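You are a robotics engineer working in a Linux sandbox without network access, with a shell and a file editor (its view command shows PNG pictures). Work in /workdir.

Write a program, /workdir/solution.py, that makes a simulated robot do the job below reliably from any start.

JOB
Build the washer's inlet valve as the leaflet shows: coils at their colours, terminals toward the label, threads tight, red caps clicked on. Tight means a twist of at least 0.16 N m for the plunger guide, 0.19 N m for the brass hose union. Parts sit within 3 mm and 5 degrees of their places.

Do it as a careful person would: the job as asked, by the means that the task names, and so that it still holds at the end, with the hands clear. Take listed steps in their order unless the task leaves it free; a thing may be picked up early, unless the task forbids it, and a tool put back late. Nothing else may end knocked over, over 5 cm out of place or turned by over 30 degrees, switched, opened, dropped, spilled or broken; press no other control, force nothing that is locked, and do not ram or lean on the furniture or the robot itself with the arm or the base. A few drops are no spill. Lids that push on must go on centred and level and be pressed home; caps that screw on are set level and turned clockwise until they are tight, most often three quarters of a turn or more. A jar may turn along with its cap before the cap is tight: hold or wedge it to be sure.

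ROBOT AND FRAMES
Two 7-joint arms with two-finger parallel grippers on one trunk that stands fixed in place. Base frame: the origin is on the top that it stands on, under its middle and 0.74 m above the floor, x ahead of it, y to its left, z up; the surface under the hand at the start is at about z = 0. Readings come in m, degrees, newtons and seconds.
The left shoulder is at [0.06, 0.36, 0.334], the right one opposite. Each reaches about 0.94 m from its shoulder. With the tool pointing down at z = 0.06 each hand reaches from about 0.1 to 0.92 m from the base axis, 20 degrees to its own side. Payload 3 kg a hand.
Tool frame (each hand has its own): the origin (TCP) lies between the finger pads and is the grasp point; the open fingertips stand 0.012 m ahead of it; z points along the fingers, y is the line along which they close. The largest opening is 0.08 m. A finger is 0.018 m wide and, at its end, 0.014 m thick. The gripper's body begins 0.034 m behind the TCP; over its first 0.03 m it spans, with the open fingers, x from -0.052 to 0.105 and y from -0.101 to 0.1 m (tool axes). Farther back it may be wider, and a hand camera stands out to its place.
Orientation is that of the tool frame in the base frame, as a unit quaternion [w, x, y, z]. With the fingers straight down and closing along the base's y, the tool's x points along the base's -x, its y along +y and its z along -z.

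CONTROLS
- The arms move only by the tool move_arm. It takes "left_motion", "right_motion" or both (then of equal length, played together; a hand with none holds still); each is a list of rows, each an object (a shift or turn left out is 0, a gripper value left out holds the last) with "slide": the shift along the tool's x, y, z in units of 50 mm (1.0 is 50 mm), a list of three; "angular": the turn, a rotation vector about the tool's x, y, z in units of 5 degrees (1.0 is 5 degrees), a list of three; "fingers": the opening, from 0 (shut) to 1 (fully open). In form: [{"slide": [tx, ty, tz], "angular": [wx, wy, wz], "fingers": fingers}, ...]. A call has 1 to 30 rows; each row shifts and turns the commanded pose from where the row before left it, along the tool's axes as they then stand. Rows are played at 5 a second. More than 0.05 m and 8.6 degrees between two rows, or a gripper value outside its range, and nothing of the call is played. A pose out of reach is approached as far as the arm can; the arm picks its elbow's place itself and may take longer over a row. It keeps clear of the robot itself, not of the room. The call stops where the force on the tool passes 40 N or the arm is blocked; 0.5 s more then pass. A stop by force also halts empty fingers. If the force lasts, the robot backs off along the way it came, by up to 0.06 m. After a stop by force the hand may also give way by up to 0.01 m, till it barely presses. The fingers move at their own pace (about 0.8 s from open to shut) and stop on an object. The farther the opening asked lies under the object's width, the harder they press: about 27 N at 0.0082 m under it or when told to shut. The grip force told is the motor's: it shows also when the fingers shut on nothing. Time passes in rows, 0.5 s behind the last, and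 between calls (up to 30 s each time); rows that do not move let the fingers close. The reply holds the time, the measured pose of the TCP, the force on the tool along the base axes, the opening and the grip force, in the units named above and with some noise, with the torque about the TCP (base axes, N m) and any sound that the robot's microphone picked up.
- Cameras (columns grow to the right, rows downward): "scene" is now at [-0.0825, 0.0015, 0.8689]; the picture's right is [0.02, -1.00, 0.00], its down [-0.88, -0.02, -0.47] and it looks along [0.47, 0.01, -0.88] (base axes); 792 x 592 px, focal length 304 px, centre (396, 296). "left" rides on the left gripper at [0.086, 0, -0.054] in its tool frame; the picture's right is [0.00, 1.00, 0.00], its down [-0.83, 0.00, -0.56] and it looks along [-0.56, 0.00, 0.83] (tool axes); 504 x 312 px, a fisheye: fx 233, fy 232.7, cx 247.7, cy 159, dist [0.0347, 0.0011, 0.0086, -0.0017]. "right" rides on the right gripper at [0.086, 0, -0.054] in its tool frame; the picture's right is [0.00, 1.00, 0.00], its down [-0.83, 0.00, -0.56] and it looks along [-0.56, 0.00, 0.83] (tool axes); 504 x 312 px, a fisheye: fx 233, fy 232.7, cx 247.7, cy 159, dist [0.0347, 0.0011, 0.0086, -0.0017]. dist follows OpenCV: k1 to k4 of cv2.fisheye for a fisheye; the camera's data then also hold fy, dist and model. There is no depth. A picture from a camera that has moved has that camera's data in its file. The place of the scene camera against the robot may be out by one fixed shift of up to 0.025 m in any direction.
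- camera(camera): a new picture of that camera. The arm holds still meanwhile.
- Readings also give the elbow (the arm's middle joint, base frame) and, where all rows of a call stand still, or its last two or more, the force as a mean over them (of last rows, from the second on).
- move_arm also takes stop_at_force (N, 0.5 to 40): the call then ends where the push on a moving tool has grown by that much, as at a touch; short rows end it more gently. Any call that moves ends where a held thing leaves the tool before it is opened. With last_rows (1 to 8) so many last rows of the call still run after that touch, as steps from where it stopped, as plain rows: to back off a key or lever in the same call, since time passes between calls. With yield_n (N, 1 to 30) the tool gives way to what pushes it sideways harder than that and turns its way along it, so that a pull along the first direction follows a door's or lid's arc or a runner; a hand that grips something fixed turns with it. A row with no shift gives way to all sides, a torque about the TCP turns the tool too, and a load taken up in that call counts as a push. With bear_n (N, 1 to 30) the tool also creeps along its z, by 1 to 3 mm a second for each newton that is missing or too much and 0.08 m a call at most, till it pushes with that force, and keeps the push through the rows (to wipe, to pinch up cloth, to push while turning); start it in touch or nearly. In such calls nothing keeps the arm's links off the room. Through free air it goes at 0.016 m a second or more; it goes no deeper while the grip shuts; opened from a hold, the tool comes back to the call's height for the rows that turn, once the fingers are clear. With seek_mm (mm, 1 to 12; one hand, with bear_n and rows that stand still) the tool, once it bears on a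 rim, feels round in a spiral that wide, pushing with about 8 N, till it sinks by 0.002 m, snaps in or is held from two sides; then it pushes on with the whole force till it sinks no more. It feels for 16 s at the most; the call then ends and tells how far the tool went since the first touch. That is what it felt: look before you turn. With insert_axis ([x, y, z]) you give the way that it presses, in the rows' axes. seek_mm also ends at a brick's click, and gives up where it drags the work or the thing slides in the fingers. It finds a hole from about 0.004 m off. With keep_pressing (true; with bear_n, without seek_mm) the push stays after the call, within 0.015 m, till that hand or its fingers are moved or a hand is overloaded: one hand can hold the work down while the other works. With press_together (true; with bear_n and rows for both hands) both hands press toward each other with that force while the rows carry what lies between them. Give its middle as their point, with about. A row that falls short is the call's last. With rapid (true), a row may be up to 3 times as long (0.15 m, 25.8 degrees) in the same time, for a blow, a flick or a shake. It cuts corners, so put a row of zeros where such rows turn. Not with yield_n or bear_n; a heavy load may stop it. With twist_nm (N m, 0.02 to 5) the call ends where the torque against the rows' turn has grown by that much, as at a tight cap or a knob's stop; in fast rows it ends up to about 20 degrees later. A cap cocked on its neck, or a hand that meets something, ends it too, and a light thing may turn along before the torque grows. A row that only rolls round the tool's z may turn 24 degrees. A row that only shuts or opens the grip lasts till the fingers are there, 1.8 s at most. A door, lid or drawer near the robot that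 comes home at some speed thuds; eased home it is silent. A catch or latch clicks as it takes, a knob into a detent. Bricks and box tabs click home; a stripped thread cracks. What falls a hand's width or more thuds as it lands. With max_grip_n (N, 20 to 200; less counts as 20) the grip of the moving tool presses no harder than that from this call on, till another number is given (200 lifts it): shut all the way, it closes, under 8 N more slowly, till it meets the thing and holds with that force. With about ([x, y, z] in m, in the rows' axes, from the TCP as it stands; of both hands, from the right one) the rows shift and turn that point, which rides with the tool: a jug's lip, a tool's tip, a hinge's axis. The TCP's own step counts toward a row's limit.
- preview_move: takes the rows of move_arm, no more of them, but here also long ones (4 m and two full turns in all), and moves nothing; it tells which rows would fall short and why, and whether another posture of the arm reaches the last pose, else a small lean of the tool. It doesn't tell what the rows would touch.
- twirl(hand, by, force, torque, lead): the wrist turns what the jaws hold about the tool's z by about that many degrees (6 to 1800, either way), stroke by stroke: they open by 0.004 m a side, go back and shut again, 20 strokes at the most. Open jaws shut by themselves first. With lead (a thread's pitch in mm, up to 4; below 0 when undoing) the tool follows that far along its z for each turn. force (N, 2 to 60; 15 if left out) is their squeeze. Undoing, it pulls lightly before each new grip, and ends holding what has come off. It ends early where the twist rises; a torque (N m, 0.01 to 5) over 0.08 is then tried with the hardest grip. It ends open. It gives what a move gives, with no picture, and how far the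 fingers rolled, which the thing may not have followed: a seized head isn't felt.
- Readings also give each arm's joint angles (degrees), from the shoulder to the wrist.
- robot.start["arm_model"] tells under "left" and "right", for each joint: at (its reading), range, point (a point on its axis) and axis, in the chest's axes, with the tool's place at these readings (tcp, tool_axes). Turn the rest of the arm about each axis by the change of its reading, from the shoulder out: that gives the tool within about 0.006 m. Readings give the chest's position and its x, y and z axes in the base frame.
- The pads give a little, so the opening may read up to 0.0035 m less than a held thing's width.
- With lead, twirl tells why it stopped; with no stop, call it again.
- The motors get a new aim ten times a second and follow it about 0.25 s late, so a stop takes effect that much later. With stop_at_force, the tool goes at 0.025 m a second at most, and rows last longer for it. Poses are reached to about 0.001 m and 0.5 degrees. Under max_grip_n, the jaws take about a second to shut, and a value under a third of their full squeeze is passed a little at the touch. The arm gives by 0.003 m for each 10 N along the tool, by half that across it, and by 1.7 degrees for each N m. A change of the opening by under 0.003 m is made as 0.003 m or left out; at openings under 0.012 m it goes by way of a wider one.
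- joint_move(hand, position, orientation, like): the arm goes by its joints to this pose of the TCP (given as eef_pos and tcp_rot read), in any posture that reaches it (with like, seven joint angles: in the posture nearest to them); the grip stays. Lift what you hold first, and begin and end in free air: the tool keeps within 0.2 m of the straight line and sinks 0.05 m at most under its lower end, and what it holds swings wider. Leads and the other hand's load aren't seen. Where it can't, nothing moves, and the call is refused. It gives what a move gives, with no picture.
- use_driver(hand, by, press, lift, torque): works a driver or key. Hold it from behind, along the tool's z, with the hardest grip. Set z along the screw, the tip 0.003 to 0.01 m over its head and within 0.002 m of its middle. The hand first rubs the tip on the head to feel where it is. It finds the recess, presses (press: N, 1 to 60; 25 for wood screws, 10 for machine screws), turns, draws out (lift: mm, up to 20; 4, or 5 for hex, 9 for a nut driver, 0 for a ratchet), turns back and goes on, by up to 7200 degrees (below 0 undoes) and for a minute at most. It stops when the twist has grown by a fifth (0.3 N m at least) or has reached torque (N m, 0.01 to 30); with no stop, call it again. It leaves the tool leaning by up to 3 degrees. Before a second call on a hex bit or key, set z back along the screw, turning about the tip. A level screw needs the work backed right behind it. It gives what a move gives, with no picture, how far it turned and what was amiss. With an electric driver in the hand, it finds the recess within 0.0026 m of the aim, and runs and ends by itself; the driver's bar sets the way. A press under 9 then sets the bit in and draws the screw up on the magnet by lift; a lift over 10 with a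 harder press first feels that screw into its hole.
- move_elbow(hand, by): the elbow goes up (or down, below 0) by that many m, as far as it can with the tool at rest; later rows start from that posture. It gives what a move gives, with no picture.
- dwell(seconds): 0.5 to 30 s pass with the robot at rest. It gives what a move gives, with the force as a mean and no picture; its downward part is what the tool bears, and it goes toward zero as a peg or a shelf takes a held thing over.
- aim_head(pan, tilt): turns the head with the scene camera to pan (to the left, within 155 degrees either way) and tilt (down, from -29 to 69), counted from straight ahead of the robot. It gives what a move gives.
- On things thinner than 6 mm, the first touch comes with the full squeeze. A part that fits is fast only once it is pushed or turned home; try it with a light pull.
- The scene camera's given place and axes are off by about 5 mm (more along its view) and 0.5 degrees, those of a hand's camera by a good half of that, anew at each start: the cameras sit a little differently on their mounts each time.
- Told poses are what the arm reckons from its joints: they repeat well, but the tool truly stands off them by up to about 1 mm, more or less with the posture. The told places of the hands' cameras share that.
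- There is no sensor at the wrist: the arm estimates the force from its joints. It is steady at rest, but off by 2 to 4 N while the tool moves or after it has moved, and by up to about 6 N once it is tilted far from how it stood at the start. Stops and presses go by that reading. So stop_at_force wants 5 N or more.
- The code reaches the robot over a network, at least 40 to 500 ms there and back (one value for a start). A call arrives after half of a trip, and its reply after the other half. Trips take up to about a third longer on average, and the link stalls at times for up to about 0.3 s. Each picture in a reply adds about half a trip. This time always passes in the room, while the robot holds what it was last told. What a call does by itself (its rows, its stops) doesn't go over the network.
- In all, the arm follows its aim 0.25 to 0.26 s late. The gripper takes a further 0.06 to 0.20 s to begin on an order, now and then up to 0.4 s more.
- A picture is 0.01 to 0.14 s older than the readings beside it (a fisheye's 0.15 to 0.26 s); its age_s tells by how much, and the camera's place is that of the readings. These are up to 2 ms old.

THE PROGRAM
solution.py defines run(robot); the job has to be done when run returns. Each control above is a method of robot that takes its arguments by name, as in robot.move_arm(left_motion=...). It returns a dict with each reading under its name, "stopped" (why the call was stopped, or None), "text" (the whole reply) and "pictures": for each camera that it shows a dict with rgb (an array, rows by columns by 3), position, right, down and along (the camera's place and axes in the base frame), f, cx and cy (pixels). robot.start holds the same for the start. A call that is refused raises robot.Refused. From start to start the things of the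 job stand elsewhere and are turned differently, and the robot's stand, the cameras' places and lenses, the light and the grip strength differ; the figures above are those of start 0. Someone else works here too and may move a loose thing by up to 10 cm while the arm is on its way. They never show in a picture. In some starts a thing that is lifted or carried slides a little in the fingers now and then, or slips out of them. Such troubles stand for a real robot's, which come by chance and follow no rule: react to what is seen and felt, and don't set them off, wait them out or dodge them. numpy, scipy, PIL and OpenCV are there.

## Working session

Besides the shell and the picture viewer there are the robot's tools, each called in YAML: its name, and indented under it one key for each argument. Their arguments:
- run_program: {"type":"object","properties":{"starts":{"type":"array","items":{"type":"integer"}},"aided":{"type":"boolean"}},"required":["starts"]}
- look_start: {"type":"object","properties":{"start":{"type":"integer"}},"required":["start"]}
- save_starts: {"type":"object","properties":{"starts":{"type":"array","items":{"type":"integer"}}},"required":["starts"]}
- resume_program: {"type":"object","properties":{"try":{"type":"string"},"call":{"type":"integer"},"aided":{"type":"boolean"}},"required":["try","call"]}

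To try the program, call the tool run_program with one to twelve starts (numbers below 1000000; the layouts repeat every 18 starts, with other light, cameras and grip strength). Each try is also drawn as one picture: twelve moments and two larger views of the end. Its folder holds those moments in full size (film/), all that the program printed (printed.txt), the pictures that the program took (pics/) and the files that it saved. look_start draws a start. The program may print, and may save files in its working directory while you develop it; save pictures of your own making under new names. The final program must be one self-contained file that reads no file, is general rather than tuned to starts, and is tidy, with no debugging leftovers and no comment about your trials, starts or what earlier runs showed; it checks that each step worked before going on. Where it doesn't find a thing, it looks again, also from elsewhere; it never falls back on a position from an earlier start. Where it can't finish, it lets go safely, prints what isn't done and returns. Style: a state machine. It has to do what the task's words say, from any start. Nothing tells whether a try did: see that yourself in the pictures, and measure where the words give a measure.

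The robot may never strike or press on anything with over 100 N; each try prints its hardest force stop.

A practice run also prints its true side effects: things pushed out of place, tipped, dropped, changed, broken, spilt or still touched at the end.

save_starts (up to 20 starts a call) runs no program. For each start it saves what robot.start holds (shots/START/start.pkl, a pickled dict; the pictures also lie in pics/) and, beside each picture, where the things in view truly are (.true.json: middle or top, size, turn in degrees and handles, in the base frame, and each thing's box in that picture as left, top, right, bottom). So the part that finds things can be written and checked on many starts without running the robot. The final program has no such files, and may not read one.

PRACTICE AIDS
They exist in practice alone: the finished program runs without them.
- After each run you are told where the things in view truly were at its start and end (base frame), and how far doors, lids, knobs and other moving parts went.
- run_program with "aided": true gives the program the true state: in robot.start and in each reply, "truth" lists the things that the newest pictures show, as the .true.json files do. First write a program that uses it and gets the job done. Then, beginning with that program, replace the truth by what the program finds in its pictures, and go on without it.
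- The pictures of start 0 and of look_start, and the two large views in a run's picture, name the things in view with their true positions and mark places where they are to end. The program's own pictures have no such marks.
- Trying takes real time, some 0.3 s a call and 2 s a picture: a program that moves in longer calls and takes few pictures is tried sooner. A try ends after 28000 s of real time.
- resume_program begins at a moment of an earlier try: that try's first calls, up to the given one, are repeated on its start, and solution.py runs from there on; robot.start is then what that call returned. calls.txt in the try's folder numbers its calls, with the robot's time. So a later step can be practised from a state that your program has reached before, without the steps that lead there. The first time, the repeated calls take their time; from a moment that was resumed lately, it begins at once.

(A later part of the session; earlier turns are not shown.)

View /workdir/w/ov0.png

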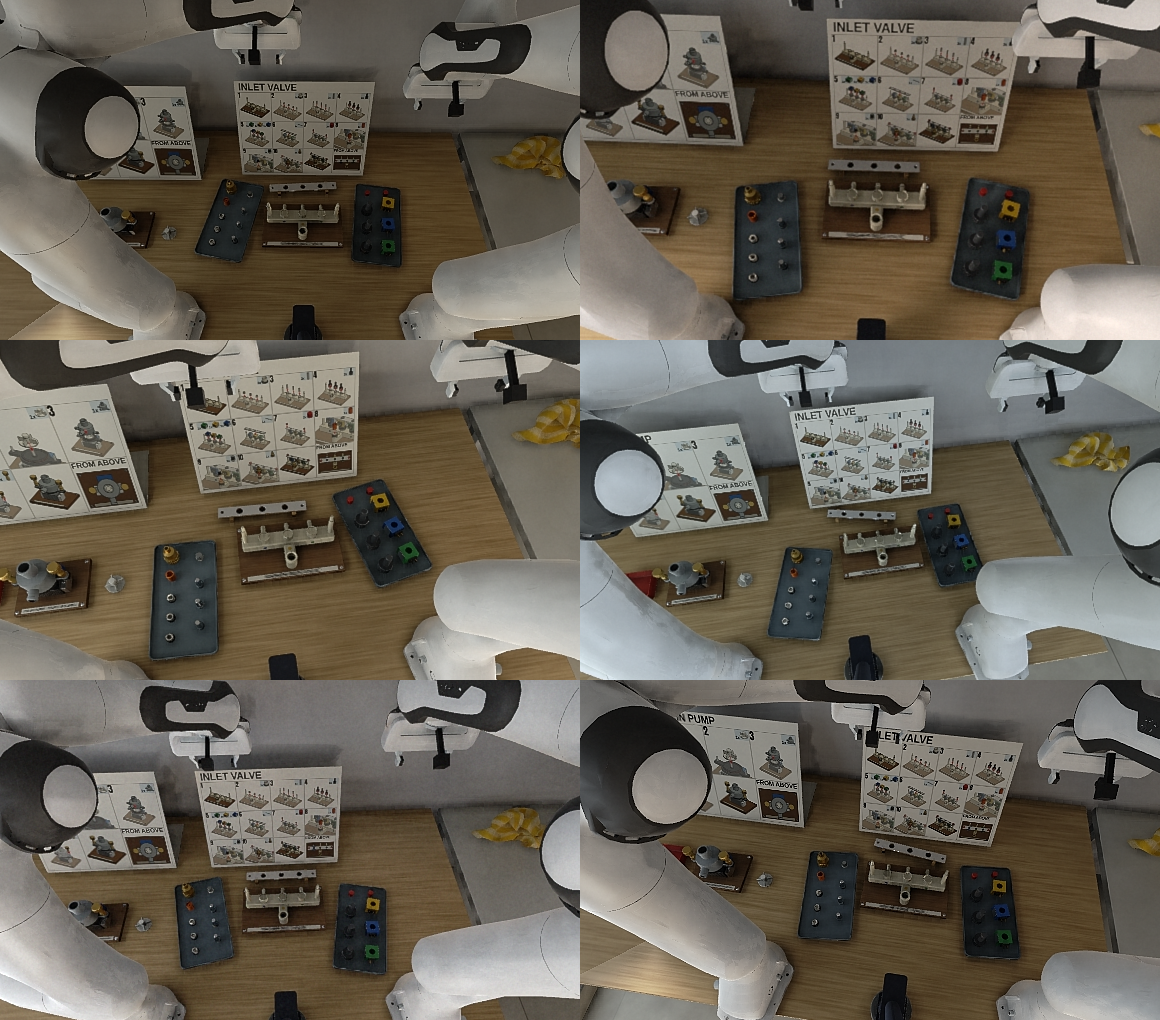

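View /workdir/w/ov1.png

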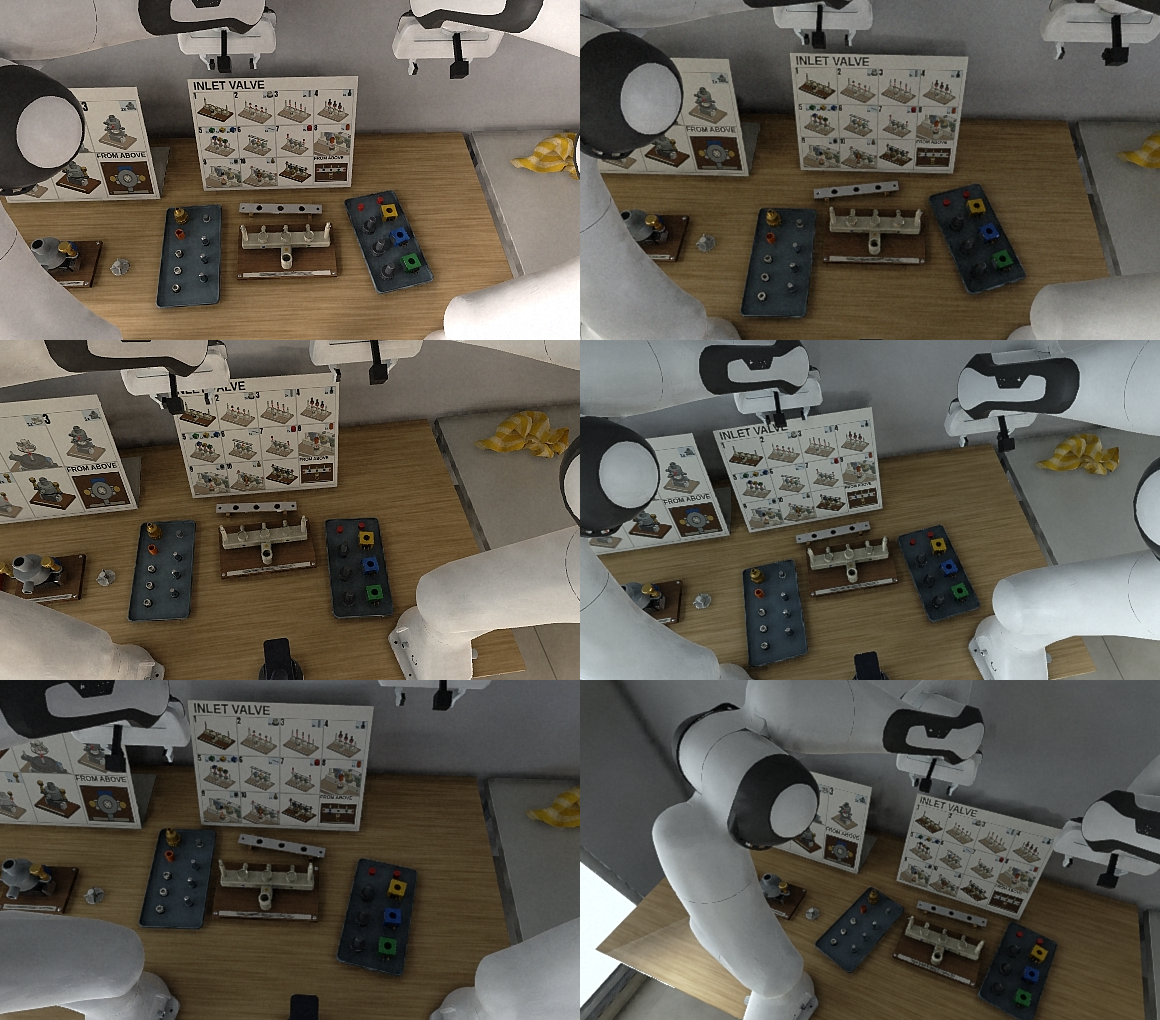

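View /workdir/w/ov2.png

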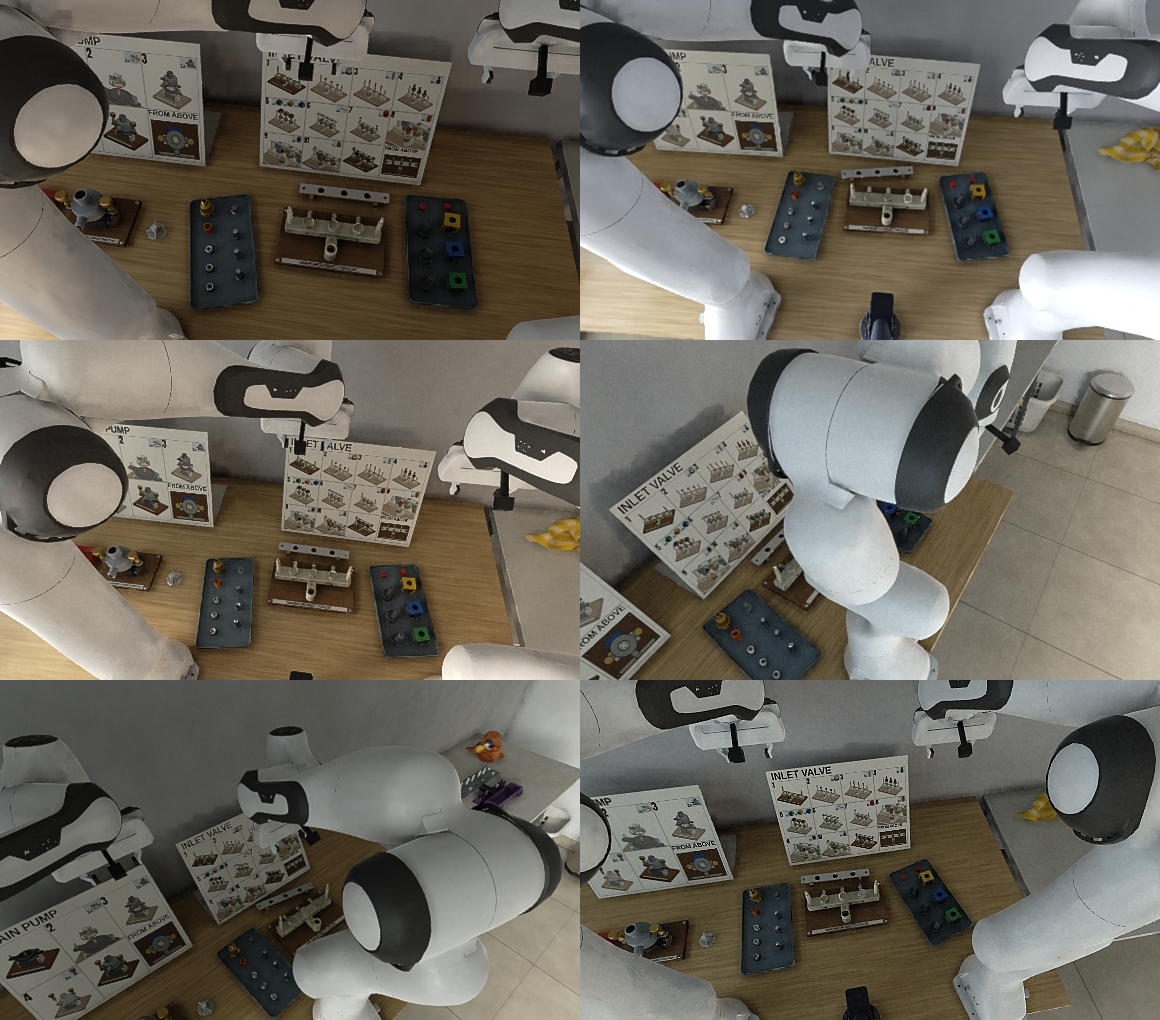

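```bash
cd /workdir; python3 - <<'E'
import json,pickle,cv2,numpy as np
for i in range(18):
    allt={}
    for c in ['scene','left','right']:
        d=json.load(open(f'shots/{i}/pics/000_{c}.true.json'))
        for t in d['things']: allt[(t['name'],tuple(t['centre']))]=t
    s=pickle.load(open(f'shots/{i}/start.pkl','rb'))
    print(i,len(allt), s['left_tcp_rot'],s['right_tcp_rot'],s['left_joint angles'],s['right_joint angles'])
    print('   ',' '.join(f"{k[0][:9]}({k[1][0]:.3f},{k[1][1]:.3f},{t['yaw']:.0f})" for k,t in sorted(allt.items()) if k[0] in('clamp bar','blue coil','green coil','yellow coil','flow limiter','mesh strainer')))
    for k,t in allt.items():
        if k[0] in('brass hose union','inlet valve leaflet'): print('    ',t)
E
```

```text
0 16 [0.001, 0.0, 1.0, -0.001] [0.0, 0.0, 1.0, 0.0] [19.4, 10.4, 4.4, 97.5, -0.8, 72.0, 23.9] [0.7, -6.2, 0.4, 130.9, 0.1, 55.4, 1.1]
    blue coil(0.334,-0.267,-90) clamp bar(0.482,-0.001,-87) flow limi(0.422,0.249,78) green coi(0.259,-0.256,-94) mesh stra(0.453,0.175,78) yellow co(0.410,-0.275,-104)
1 16 [0.0, 0.0, 1.0, 0.0] [0.001, -0.003, 1.0, -0.002] [15.9, 20.1, 4.3, 95.9, -1.6, 64.1, 20.6] [0.2, -19.8, 4.6, 140.3, 1.5, 59.3, 3.4]
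    blue coil(0.271,-0.294,-94) clamp bar(0.461,0.012,-90) flow limi(0.311,0.287,99) green coi(0.196,-0.278,-98) mesh stra(0.366,0.229,99) yellow co(0.345,-0.308,-108)
2 16 [-0.002, -0.003, 1.0, -0.002] [0.001, -0.001, 1.0, 0.0] [26.4, -9.1, 7.2, 120.7, 1.5, 68.4, 33.2] [-8.1, -26.4, -0.4, 142.6, -0.2, 63.8, -8.4]
    blue coil(0.358,-0.317,-69) clamp bar(0.462,0.004,-92) flow limi(0.308,0.236,88) green coi(0.284,-0.333,-73) mesh stra(0.351,0.168,88) yellow co(0.432,-0.298,-83)
3 16 [0.0, 0.0, 1.0, 0.001] [0.0, 0.0, 1.0, 0.0] [25.8, 15.9, 4.5, 94.2, -1.3, 69.9, 30.6] [-10.2, -23.2, -1.2, 134.3, -0.5, 68.9, -11.1]
    blue coil(0.326,-0.355,-80) clamp bar(0.481,-0.059,-101) flow limi(0.306,0.169,77) green coi(0.250,-0.358,-84) mesh stra(0.335,0.095,77) yellow co(0.402,-0.350,-94)
     {'name': 'brass hose union', 'centre': [0.357, 0.158, 0.032], 'size': [0.035, 0.035, 0.056], 'yaw': 77.0, 'tilt': 0, 'foot_top_z': [0.004, 0.06], 'box': [485, 36, 515, 63]}
4 16 [0.001, -0.001, 1.0, 0.0] [0.0, -0.001, 1.0, 0.0] [12.9, 14.9, 5.7, 104.0, -1.7, 61.1, 19.3] [1.8, -14.5, 0.7, 127.1, 0.2, 67.3, 2.3]
    blue coil(0.255,-0.258,-93) clamp bar(0.462,0.003,-90) flow limi(0.362,0.284,102) green coi(0.181,-0.244,-97) mesh stra(0.419,0.228,102) yellow co(0.330,-0.271,-107)
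5 16 [0.0, 0.0, 1.0, 0.0] [0.0, 0.0, 1.0, 0.0] [20.3, 1.4, 5.7, 115.6, -0.1, 63.0, 26.1] [2.0, -25.6, 4.5, 139.9, 2.2, 65.6, 5.2]
    blue coil(0.300,-0.275,-77) clamp bar(0.471,0.002,-98) flow limi(0.344,0.254,96) green coi(0.225,-0.281,-81) mesh stra(0.395,0.192,96) yellow co(0.376,-0.267,-91)
6 16 [0.0, 0.0, 1.0, 0.0] [0.0, 0.0, 1.0, 0.0] [15.3, 17.2, 8.4, 95.5, -2.7, 67.5, 24.4] [2.2, -4.1, 1.4, 118.8, 0.1, 65.4, 3.6]
    blue coil(0.362,-0.297,-70) clamp bar(0.465,0.013,-93) flow limi(0.394,0.277,93) green coi(0.287,-0.312,-74) mesh stra(0.442,0.213,93) yellow co(0.436,-0.280,-84)
7 16 [0.0, 0.0, 1.0, 0.0] [0.0, -0.001, 1.0, 0.0] [14.9, 19.8, 8.1, 93.5, -3.0, 66.8, 23.7] [-3.8, -9.0, -0.3, 121.4, -0.1, 67.5, -4.0]
    blue coil(0.347,-0.285,-64) clamp bar(0.471,0.053,-82) flow limi(0.324,0.257,90) green coi(0.274,-0.308,-68) mesh stra(0.370,0.191,90) yellow co(0.418,-0.260,-78)
8 16 [0.0, -0.001, 1.0, 0.0] [0.0, 0.0, 1.0, 0.0] [19.3, 0.2, 6.0, 120.0, 0.0, 59.7, 25.3] [8.6, -16.4, 7.2, 128.5, 2.2, 67.8, 14.6]
    blue coil(0.242,-0.260,-87) clamp bar(0.466,0.015,-96) flow limi(0.370,0.298,86) green coi(0.166,-0.253,-91) mesh stra(0.411,0.229,86) yellow co(0.317,-0.265,-101)
9 16 [0.0, 0.0, 1.0, 0.0] [0.0, -0.001, 1.0, 0.0] [15.3, 18.8, 9.0, 99.7, -3.3, 61.7, 25.4] [-0.5, -20.1, 0.7, 144.8, 0.3, 55.3, -0.1]
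    blue coil(0.276,-0.274,-75) clamp bar(0.461,0.037,-87) flow limi(0.299,0.260,94) green coi(0.201,-0.283,-79) mesh stra(0.349,0.197,94) yellow co(0.351,-0.262,-89)
     {'name': 'brass hose union', 'centre': [0.351, 0.263, 0.032], 'size': [0.035, 0.035, 0.056], 'yaw': 94.0, 'tilt': 0, 'foot_top_z': [0.004, 0.06]}
     {'name': 'inlet valve leaflet', 'centre': [0.619, 0.085, 0.133], 'size': [0.42, 0.193, 0.265], 'yaw': -88.0, 'tilt': 0, 'foot_top_z': [0.0, 0.265], 'box': [343, 99, 526, 312]}
10 16 [0.0, 0.0, 1.0, 0.0] [0.0, 0.001, 1.0, 0.0] [3.8, -25.6, 1.5, 146.0, 0.7, 59.5, 4.7] [11.1, 0.5, 4.7, 114.5, -0.1, 64.9, 15.9]
    blue coil(0.276,-0.196,-94) clamp bar(0.471,0.073,-99) flow limi(0.425,0.351,91) green coi(0.201,-0.179,-98) mesh stra(0.471,0.286,91) yellow co(0.350,-0.210,-108)
11 16 [0.0, -0.001, 1.0, 0.0] [0.0, 0.0, 1.0, 0.001] [15.5, 8.9, 4.4, 104.3, -0.7, 66.9, 20.3] [7.0, -10.6, 5.1, 133.6, 1.2, 57.0, 11.3]
    blue coil(0.353,-0.262,-92) clamp bar(0.474,-0.002,-86) flow limi(0.383,0.267,74) green coi(0.278,-0.248,-96) mesh stra(0.408,0.191,74) yellow co(0.428,-0.273,-106)
     {'name': 'brass hose union', 'centre': [0.433, 0.252, 0.032], 'size': [0.035, 0.035, 0.056], 'yaw': 74.0, 'tilt': 0, 'foot_top_z': [0.004, 0.06], 'box': [483, 45, 516, 76]}
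12 16 [0.0, 0.0, 1.0, 0.0] [0.0, 0.0, 1.0, 0.0] [22.3, 2.9, 6.9, 114.8, -0.4, 62.3, 29.4] [3.6, -6.7, 3.5, 125.3, 0.5, 61.3, 6.9]
    blue coil(0.346,-0.284,-80) clamp bar(0.475,-0.019,-90) flow limi(0.330,0.294,105) green coi(0.270,-0.286,-84) mesh stra(0.391,0.243,105) yellow co(0.422,-0.279,-94)
13 16 [0.0, -0.001, 1.0, 0.0] [0.0, -0.001, 1.0, 0.0] [16.3, 3.2, 4.4, 121.5, -0.3, 55.3, 21.0] [1.4, -21.7, 1.5, 146.3, 0.7, 55.4, 2.4]
    blue coil(0.337,-0.286,-72) clamp bar(0.468,0.038,-82) flow limi(0.368,0.280,85) green coi(0.262,-0.299,-76) mesh stra(0.407,0.211,85) yellow co(0.412,-0.271,-86)
     {'name': 'brass hose union', 'centre': [0.42, 0.276, 0.032], 'size': [0.035, 0.035, 0.056], 'yaw': 85.0, 'tilt': 0, 'foot_top_z': [0.004, 0.06], 'box': [508, 77, 524, 99]}
14 16 [0.0, 0.0, 1.0, 0.0] [0.0, 0.0, 1.0, 0.0] [27.7, 5.4, 3.8, 109.7, -0.4, 65.0, 31.7] [0.1, -28.2, 3.0, 144.2, 1.6, 63.9, 2.1]
    blue coil(0.296,-0.298,-73) clamp bar(0.461,0.006,-92) flow limi(0.309,0.279,99) green coi(0.221,-0.310,-77) mesh stra(0.364,0.221,99) yellow co(0.371,-0.284,-87)
15 16 [0.001, 0.0, 1.0, 0.001] [0.0, 0.0, 1.0, 0.0] [33.8, 11.4, 5.5, 103.7, -1.3, 64.9, 39.8] [-88.6, -20.1, -0.2, 144.6, -0.1, 55.5, -88.7]
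    blue coil(0.245,-0.776,-84) clamp bar(0.471,-0.526,-92) flow limi(0.370,-0.230,80) green coi(0.169,-0.773,-88) mesh stra(0.402,-0.303,80) yellow co(0.321,-0.777,-98)
16 16 [0.0, 0.0, 1.0, 0.0] [0.001, -0.001, 1.0, -0.001] [42.9, 17.2, -0.3, 87.4, 0.1, 75.4, 42.6] [-18.3, -31.7, -0.1, 149.0, -0.1, 62.6, -18.4]
    blue coil(0.205,-0.762,-99) clamp bar(0.477,-0.506,-102) flow limi(0.353,-0.240,93) green coi(0.132,-0.739,-103) mesh stra(0.402,-0.304,93) yellow co(0.278,-0.783,-113)
17 16 [0.0, 0.0, 1.0, 0.0] [-0.001, 0.0, 1.0, 0.0] [13.8, 6.8, 4.8, 104.5, -0.6, 68.7, 18.8] [1.3, -3.5, 1.4, 121.4, 0.1, 62.2, 2.7]
    blue coil(0.321,-0.301,-65) clamp bar(0.460,0.017,-92) flow limi(0.374,0.271,91) green coi(0.248,-0.323,-69) mesh stra(0.420,0.206,91) yellow co(0.393,-0.277,-79)
```

```bash
cd /workdir; cat > w/lib0.py <<'E'
import numpy as np, cv2, pickle
from scipy.spatial.transform import Rotation as Rot
DOWN=np.array([[-1.,0,0],[0,1,0],[0,0,-1]])
def q2R(q): return Rot.from_quat([q[1],q[2],q[3],q[0]]).as_matrix()
def Rz(d): return Rot.from_euler('z',d,degrees=True).as_matrix()
def Ry(d): return Rot.from_euler('y',d,degrees=True).as_matrix()
def Rx(d): return Rot.from_euler('x',d,degrees=True).as_matrix()
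CAM=np.array([0.086,0,-0.054])
class Arm:
    def __init__(s,robot,side):
        s.robot=robot;s.side=side;s.r=robot.start
    @property
    def p(s): return np.array(s.r[s.side+'_eef_pos'])
    @property
    def R(s): return q2R(s.r[s.side+'_tcp_rot'])
    def rows(s,p,R,step=0.045,ang=8,fingers=None):
        p0,R0=s.p,s.R
        rv=Rot.from_matrix(R0.T@R).as_rotvec()
        n=max(1,int(np.ceil(np.linalg.norm(p-p0)/step)),int(np.ceil(np.degrees(np.linalg.norm(rv))/ang)))
        out=[]
        for i in range(n):
            Ri=R0@Rot.from_rotvec(rv*i/n).as_matrix()
            row=dict(slide=(Ri.T@(p-p0)/n/0.05).tolist(),angular=(np.degrees(rv)/n/5).tolist())
            if fingers is not None: row['fingers']=fingers
            out.append(row)
        return out
    def go(s,p,R,step=0.045,ang=8,fingers=None,**kw):
        rows=s.rows(np.array(p,float),R,step,ang,fingers)
        for i in range(0,len(rows),30):
            s.r=s.robot.move_arm(**{s.side+'_motion':rows[i:i+30]},**kw)
        print(s.side,'go',np.round(p,4),'->',s.p,s.r['stopped'],list(s.r.get('pictures',{})),s.r['time'])
        return s.r
    def look(s,target,dist,R):
        along=R@np.array([-0.5617,0,0.8273])
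        s.go(np.array(target)-along*dist-R@CAM,R)
    def pic(s):
        r=s.robot.camera(camera=s.side)
        return r['pictures'][s.side]
E
cat w/lib0.py > solution.py; cat >> solution.py <<'E'
def run(robot):
    print(robot.start.get('truth'))
    L=Arm(robot,'left')
    # leaflet in start 9: centre .619,.085,.133
    R=Ry(-20)@DOWN
    print(R)
    L.go([0.5,0.1,0.35],DOWN)
    print(L.r['text'])
    print(L.r.keys())
    c=np.array([0.612,0.085,0.133])
    up=np.array([0.57,0,0.82]);left=np.array([0,1.,0])
    L.look(c,0.27,R);L.pic()
    for v in (0.07,-0.01,-0.085):
        for u in (0.155,0.052,-0.052,-0.155):
            L.look(c+v*up+u*left,0.15 if v>-0.05 else 0.16,R if v>-0.05 else Ry(-8)@DOWN)
            L.pic()
    L.go([0.4,0.1,0.3],DOWN)
    print(L.r.get('truth'))
E
```

```text
(no output)
```

run_program:
  starts: [9]
  aided: true

```text
start 9: the program ran to its end; ended at 35 s after 28 calls; force stops 0; side effects: none; picture: runs/003_start9/film.png
truly, at the start (base frame, m): rubber diaphragm middle [0.155, 0.25, 0.011], turned 94.0 degrees; blue coil middle [0.276, -0.274, 0.017], turned -75.0 degrees; rubber diaphragm middle [0.201, 0.253, 0.011], turned 94.0 degrees; yellow coil middle [0.351, -0.262, 0.017], turned -89.0 degrees; rubber diaphragm middle [0.247, 0.256, 0.011], turned 94.0 degrees; green coil middle [0.201, -0.283, 0.017], turned -79.0 degrees; clamp bar middle [0.461, 0.037, 0.017], turned -87.0 degrees; flow limiter middle [0.299, 0.26, 0.017], turned 94.0 degrees; mesh strainer middle [0.349, 0.197, 0.015], turned 94.0 degrees; plunger guide middle [0.189, -0.218, 0.033], turned 97.0 degrees; plunger guide middle [0.254, -0.21, 0.033], turned 97.0 degrees; plunger guide middle [0.32, -0.202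, 0.033], turned 97.0 degrees; push cap middle [0.387, -0.193, 0.012], turned 97.0 degrees; push cap middle [0.403, -0.252, 0.012], turned 97.0 degrees; brass hose union middle [0.351, 0.263, 0.032], turned 94.0 degrees; inlet valve leaflet middle [0.619, 0.085, 0.133], turned -88.0 degrees
truly, at the end (base frame, m): rubber diaphragm middle [0.155, 0.25, 0.011], turned 94.0 degrees; blue coil middle [0.276, -0.274, 0.017], turned -75.0 degrees; rubber diaphragm middle [0.201, 0.253, 0.011], turned 94.0 degrees; yellow coil middle [0.351, -0.262, 0.017], turned -89.0 degrees; rubber diaphragm middle [0.247, 0.256, 0.011], turned 94.0 degrees; green coil middle [0.201, -0.283, 0.017], turned -79.0 degrees; clamp bar middle [0.461, 0.037, 0.017], turned -87.0 degrees; flow limiter middle [0.299, 0.26, 0.017], turned 94.0 degrees; mesh strainer middle [0.349, 0.197, 0.015], turned 94.0 degrees; plunger guide middle [0.189, -0.218, 0.033], turned 97.0 degrees; plunger guide middle [0.254, -0.21, 0.033], turned 97.0 degrees; plunger guide middle [0.32, -0.202, 0.033], turned 97.0 degrees; push cap middle [0.387, -0.193, 0.012], turned 97.0 degrees; push cap middle [0.403, -0.252, 0.012], turned 97.0 degrees; brass hose union middle [0.351, 0.263, 0.032], turned 94.0 degrees; inlet valve leaflet middle [0.619, 0.085, 0.133], turned -88.0 degrees
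033  0.1404] -> [0.5494 0.0339 0.141 ] None [] 29.2
left go [ 0.5488 -0.07    0.1404] -> [ 0.5487 -0.07    0.1407] None [] 31.2
left go [0.4 0.1 0.3] -> [0.3999 0.0994 0.2997] None [] 34.9
[{'name': 'rubber diaphragm', 'centre': [0.155, 0.25, 0.011], 'size': [0.02, 0.02, 0.014], 'yaw': 94.0, 'tilt': 0, 'foot_top_z': [0.004, 0.018]}, {'name': 'blue coil', 'centre': [0.276, -0.274, 0.017], 'size': [0.036, 0.049, 0.026], 'yaw': -75.0, 'tilt': 0, 'foot_top_z': [0.004, 0.03]}, {'name': 'rubber diaphragm', 'centre': [0.201, 0.253, 0.011], 'size': [0.02, 0.02, 0.014], 'yaw': 94.0, 'tilt': 0, 'foot_top_z': [0.004, 0.018]}, {'name': 'yellow coil', 'centre': [0.351, -0.262, 0.017], 'size': [0.036, 0.049, 0.026], 'yaw': -89.0, 'tilt': 0, 'foot_top_z': [0.004, 0.03]}, {'name': 'rubber diaphragm', 'centre': [0.247, 0.256, 0.011], 'size': [0.02, 0.02, 0.014], 'yaw': 94.0, 'tilt': 0, 'foot_top_z': [0.004, 0.018]}, {'name': 'green coil', 'centre': [0.201, -0.283, 0.017], 'size': [0.036, 0.049, 0.026], 'yaw': -79.0, 'tilt': 0, 'foot_top_z': [0.004, 0.03]}, {'name': 'clamp bar', 'centre': [0.461, 0.037, 0.017], 'size': [0.224, 0.028, 0.005], 'yaw': -87.0, 'tilt': 0, 'foot_top_z': [0.014, 0.019]}, {'name': 'flow limiter', 'centre': [0.299, 0.26, 0.017], 'size': [0.018, 0.018, 0.025], 'yaw': 94.0, 'tilt': 0, 'foot_top_z': [0.004, 0.029]}, {'name': 'mesh strainer', 'centre': [0.349, 0.197, 0.015], 'size': [0.018, 0.018, 0.021], 'yaw': 94.0, 'tilt': 0, 'foot_top_z': [0.004, 0.025]}, {'name': 'plunger guide', 'centre': [0.189, -0.218, 0.033], 'size': [0.034, 0.034, 0.057], 'yaw': 97.0, 'tilt': 0, 'foot_top_z': [0.004, 0.061]}, {'name': 'plunger guide', 'centre': [0.254, -0.21, 0.033], 'size': [0.034, 0.034, 0.057], 'yaw': 97.0, 'tilt': 0, 'foot_top_z': [0.004, 0.061]}, {'name': 'plunger guide',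 'centre': [0.32, -0.202, 0.033], 'size': [0.034, 0.034, 0.057], 'yaw': 97.0, 'tilt': 0, 'foot_top_z': [0.004, 0.061]}, {'name': 'push cap', 'centre': [0.387, -0.193, 0.012], 'size': [0.016, 0.016, 0.015], 'yaw': 97.0, 'tilt': 0, 'foot_top_z': [0.004, 0.019]}, {'name': 'push cap', 'centre': [0.403, -0.252, 0.012], 'size': [0.016, 0.016, 0.015], 'yaw': 97.0, 'tilt': 0, 'foot_top_z': [0.004, 0.019]}, {'name': 'brass hose union', 'centre': [0.351, 0.263, 0.032], 'size': [0.035, 0.035, 0.056], 'yaw': 94.0, 'tilt': 0, 'foot_top_z': [0.004, 0.06]}, {'name': 'inlet valve leaflet', 'centre': [0.619, 0.085, 0.133], 'size': [0.42, 0.193, 0.265], 'yaw': -88.0, 'tilt': 0, 'foot_top_z': [0.0, 0.265]}]
```

```bash
cd /workdir; ls -R runs/003_start9; cat runs/003_start9/calls.txt | cut -c1-200 | head; cut -c1-300 runs/003_start9/printed.txt
```

```text
runs/003_start9:
calls.txt
film
film.png
pics
printed.txt
solution.py

runs/003_start9/film:
00_0s.png
01_6s.png
02_6s.png
03_12s.png
04_17s.png
05_17s.png
06_24s.png
07_24s.png
08_30s.png
09_35s.png
10_35s.png
11_35s.png

runs/003_start9/pics:
000_left.json
000_left.png
000_right.json
000_right.png
000_scene.json
000_scene.png
003_left.json
003_left.png
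006_left.json
006_left.png
008_left.json
008_left.png
010_left.json
010_left.png
013_left.json
013_left.png
015_left.json
015_left.png
018_left.json
018_left.png
020_left.json
020_left.png
022_left.json
022_left.png
025_left.json
025_left.png
027_left.json
027_left.png
029_left.json
029_left.png
032_left.json
032_left.png
1 1.6 s move_arm
2 3.0 s move_arm
3 3.4 s camera
4 5.6 s move_arm
5 6.0 s camera
6 7.7 s move_arm
7 8.0 s camera
8 9.8 s move_arm
9 10.2 s camera
10 11.9 s move_arm
[{'name': 'rubber diaphragm', 'centre': [0.155, 0.25, 0.011], 'size': [0.02, 0.02, 0.014], 'yaw': 94.0, 'tilt': 0, 'foot_top_z': [0.004, 0.018]}, {'name': 'blue coil', 'centre': [0.276, -0.274, 0.017], 'size': [0.036, 0.049, 0.026], 'yaw': -75.0, 'tilt': 0, 'foot_top_z': [0.004, 0.03]}, {'name': 'ru
[[-0.93969262  0.          0.34202014]
 [ 0.          1.          0.        ]
 [-0.34202014  0.         -0.93969262]]
left go [0.5  0.1  0.35] -> [0.4996 0.0999 0.3501] None [] 1.6
time: 1.6
left_eef_pos: [0.4996, 0.0999, 0.3501]
left_tcp_rot: [0.003, -0.001, 1.0, 0.0]
left_wrist_force: [-0.6, -0.2, 0.4]
left_torque: [0.06, 0.03, 0.03]
left_gripper_width: 0.0801
left_grasp_force: 0.0
left_joint angles: [17.8, -7.4, 12.4, 124.2, 1.6, 62.7, 29.4]
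left_elbow: [0.0919, 0.331, 0.658]
right_eef_pos: [0.4799, -0.358, 0.3018]
right_tcp_rot: [0.0, -0.001, 1.0, 0.0]
right_wrist_force: [-0.7, -1.1, 0.0]
right_torque: [0.12, -0.07, 0.02]
right_gripper_width: 0.0801
right_grasp_force: 0.0
right_joint angles: [-0.5, -20.0, 0.7, 144.7, 0.3, 55.3, -0.1]
right_elbow: [0.0291, -0.359, 0.6589]
left joints allow a turn about the tool's z of: [240.0, -90.0]
chest position: [-0.0001, -0.0003, 0.334]
chest axes: [[1.0, 0.0001, 0.0], [-0.0001, 1.0, 0.0], [0.0, 0.0, 1.0]]
head pan, tilt: [-10.4, 62.6]
dict_keys(['stopped', 'text', 'time', 'left_eef_pos', 'left_tcp_rot', 'left_wrist_force', 'left_torque', 'left_gripper_width', 'left_grasp_force', 'left_joint angles', 'left_elbow', 'right_eef_pos', 'right_tcp_rot', 'right_wrist_force', 'right_torque', 'right_gripper_width', 'right_grasp_force', 'ri
left go [0.4924 0.085  0.2697] -> [0.4916 0.0852 0.2698] None [] 3.0
left go [0.6296 0.24   0.2569] -> [0.6301 0.24   0.2561] None [] 5.6
left go [0.6296 0.137  0.2569] -> [0.6298 0.137  0.2565] None [] 7.7
left go [0.6296 0.033  0.2569] -> [0.629  0.0323 0.2566] None [] 9.8
left go [ 0.6296 -0.07    0.2569] -> [ 0.6291 -0.0699  0.2575] None [] 11.9
left go [0.584  0.24   0.1913] -> [0.5831 0.2399 0.1892] None [] 14.9
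left go [0.584  0.137  0.1913] -> [0.5848 0.136  0.1917] None [] 17.0
left go [0.584  0.033  0.1913] -> [0.5829 0.0334 0.1914] None [] 19.1
left go [ 0.584  -0.07    0.1913] -> [ 0.5837 -0.0704  0.1913] None [] 21.1
left go [0.5488 0.24   0.1404] -> [0.549  0.2405 0.1395] None [] 24.3
left go [0.5488 0.137  0.1404] -> [0.5484 0.1369 0.1396] None [] 26.4
left go [0.5488 0.033  0.1404] -> [0.5494 0.0339 0.141 ] None [] 29.2
left go [ 0.5488 -0.07    0.1404] -> [ 0.5487 -0.07    0.1407] None [] 31.2
left go [0.4 0.1 0.3] -> [0.3999 0.0994 0.2997] None [] 34.9
[{'name': 'rubber diaphragm', 'centre': [0.155, 0.25, 0.011], 'size': [0.02, 0.02, 0.014], 'yaw': 94.0, 'tilt': 0, 'foot_top_z': [0.004, 0.018]}, {'name': 'blue coil', 'centre': [0.276, -0.274, 0.017], 'size': [0.036, 0.049, 0.026], 'yaw': -75.0, 'tilt': 0, 'foot_top_z': [0.004, 0.03]}, {'name': 'ru
```

View /workdir/runs/003_start9/film.png

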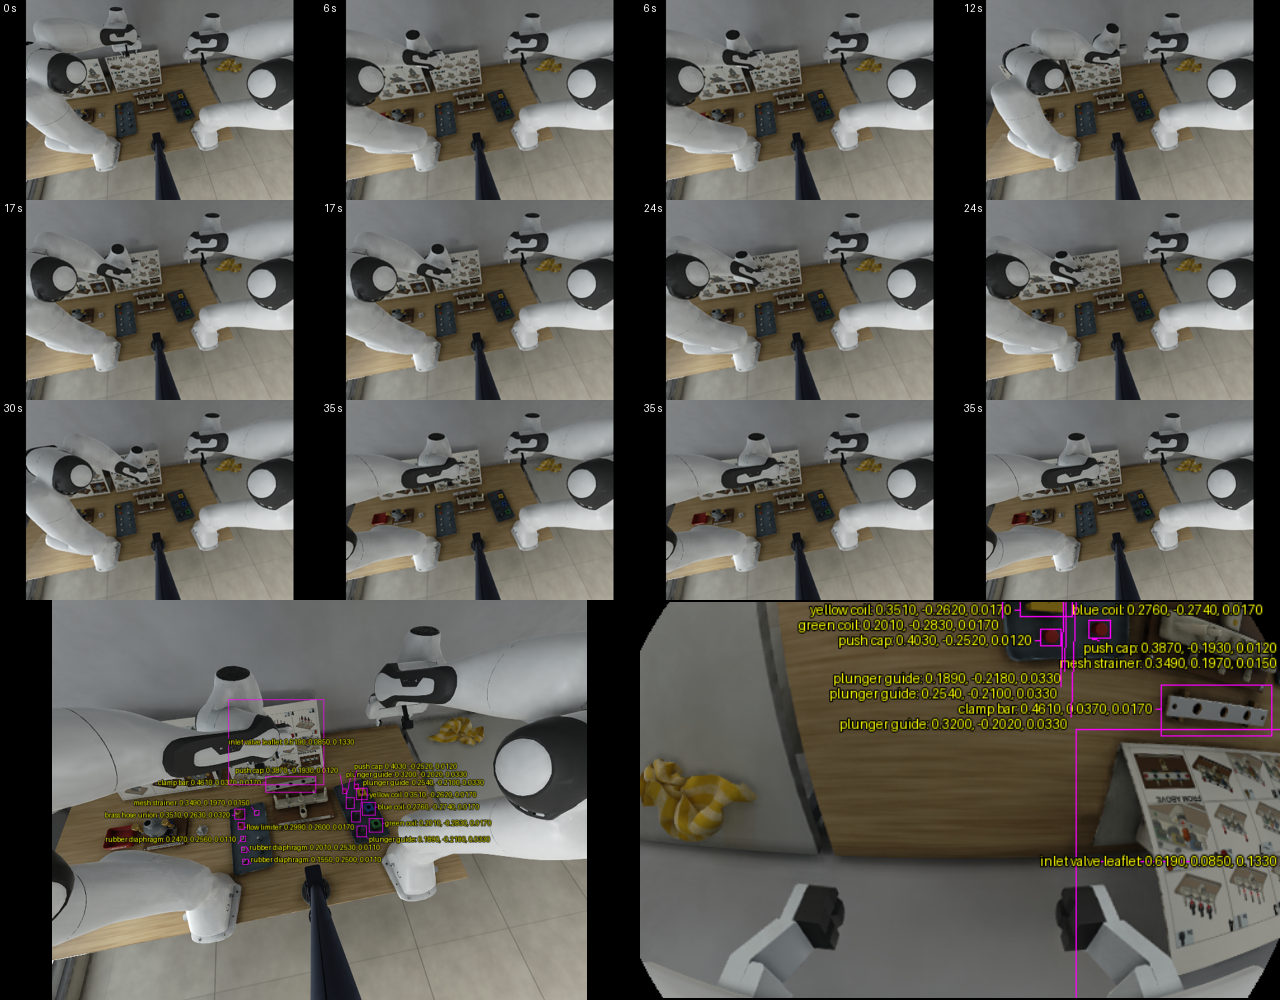

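```bash
cd /workdir; python3 - <<'E'
import cv2,glob,numpy as np
fs=sorted(glob.glob('runs/003_start9/pics/0*_left.png'))[1:]
ims=[cv2.imread(f)[::-1,::-1] for f in fs]
cv2.imwrite('w/lf_all.png',cv2.resize(ims[0],None,fx=2.5,fy=2.5,interpolation=cv2.INTER_CUBIC))
for k in range(3):
    t=[cv2.resize(np.clip(i[40:312,100:410]*1.4,0,255).astype(np.uint8),None,fx=2.4,fy=2.4,interpolation=cv2.INTER_CUBIC) for i in ims[1+4*k:5+4*k]]
    cv2.imwrite(f'w/lf{k}.png',np.vstack([np.hstack(t[:2]),np.hstack(t[2:])]))
E
```

```text
(no output)
```

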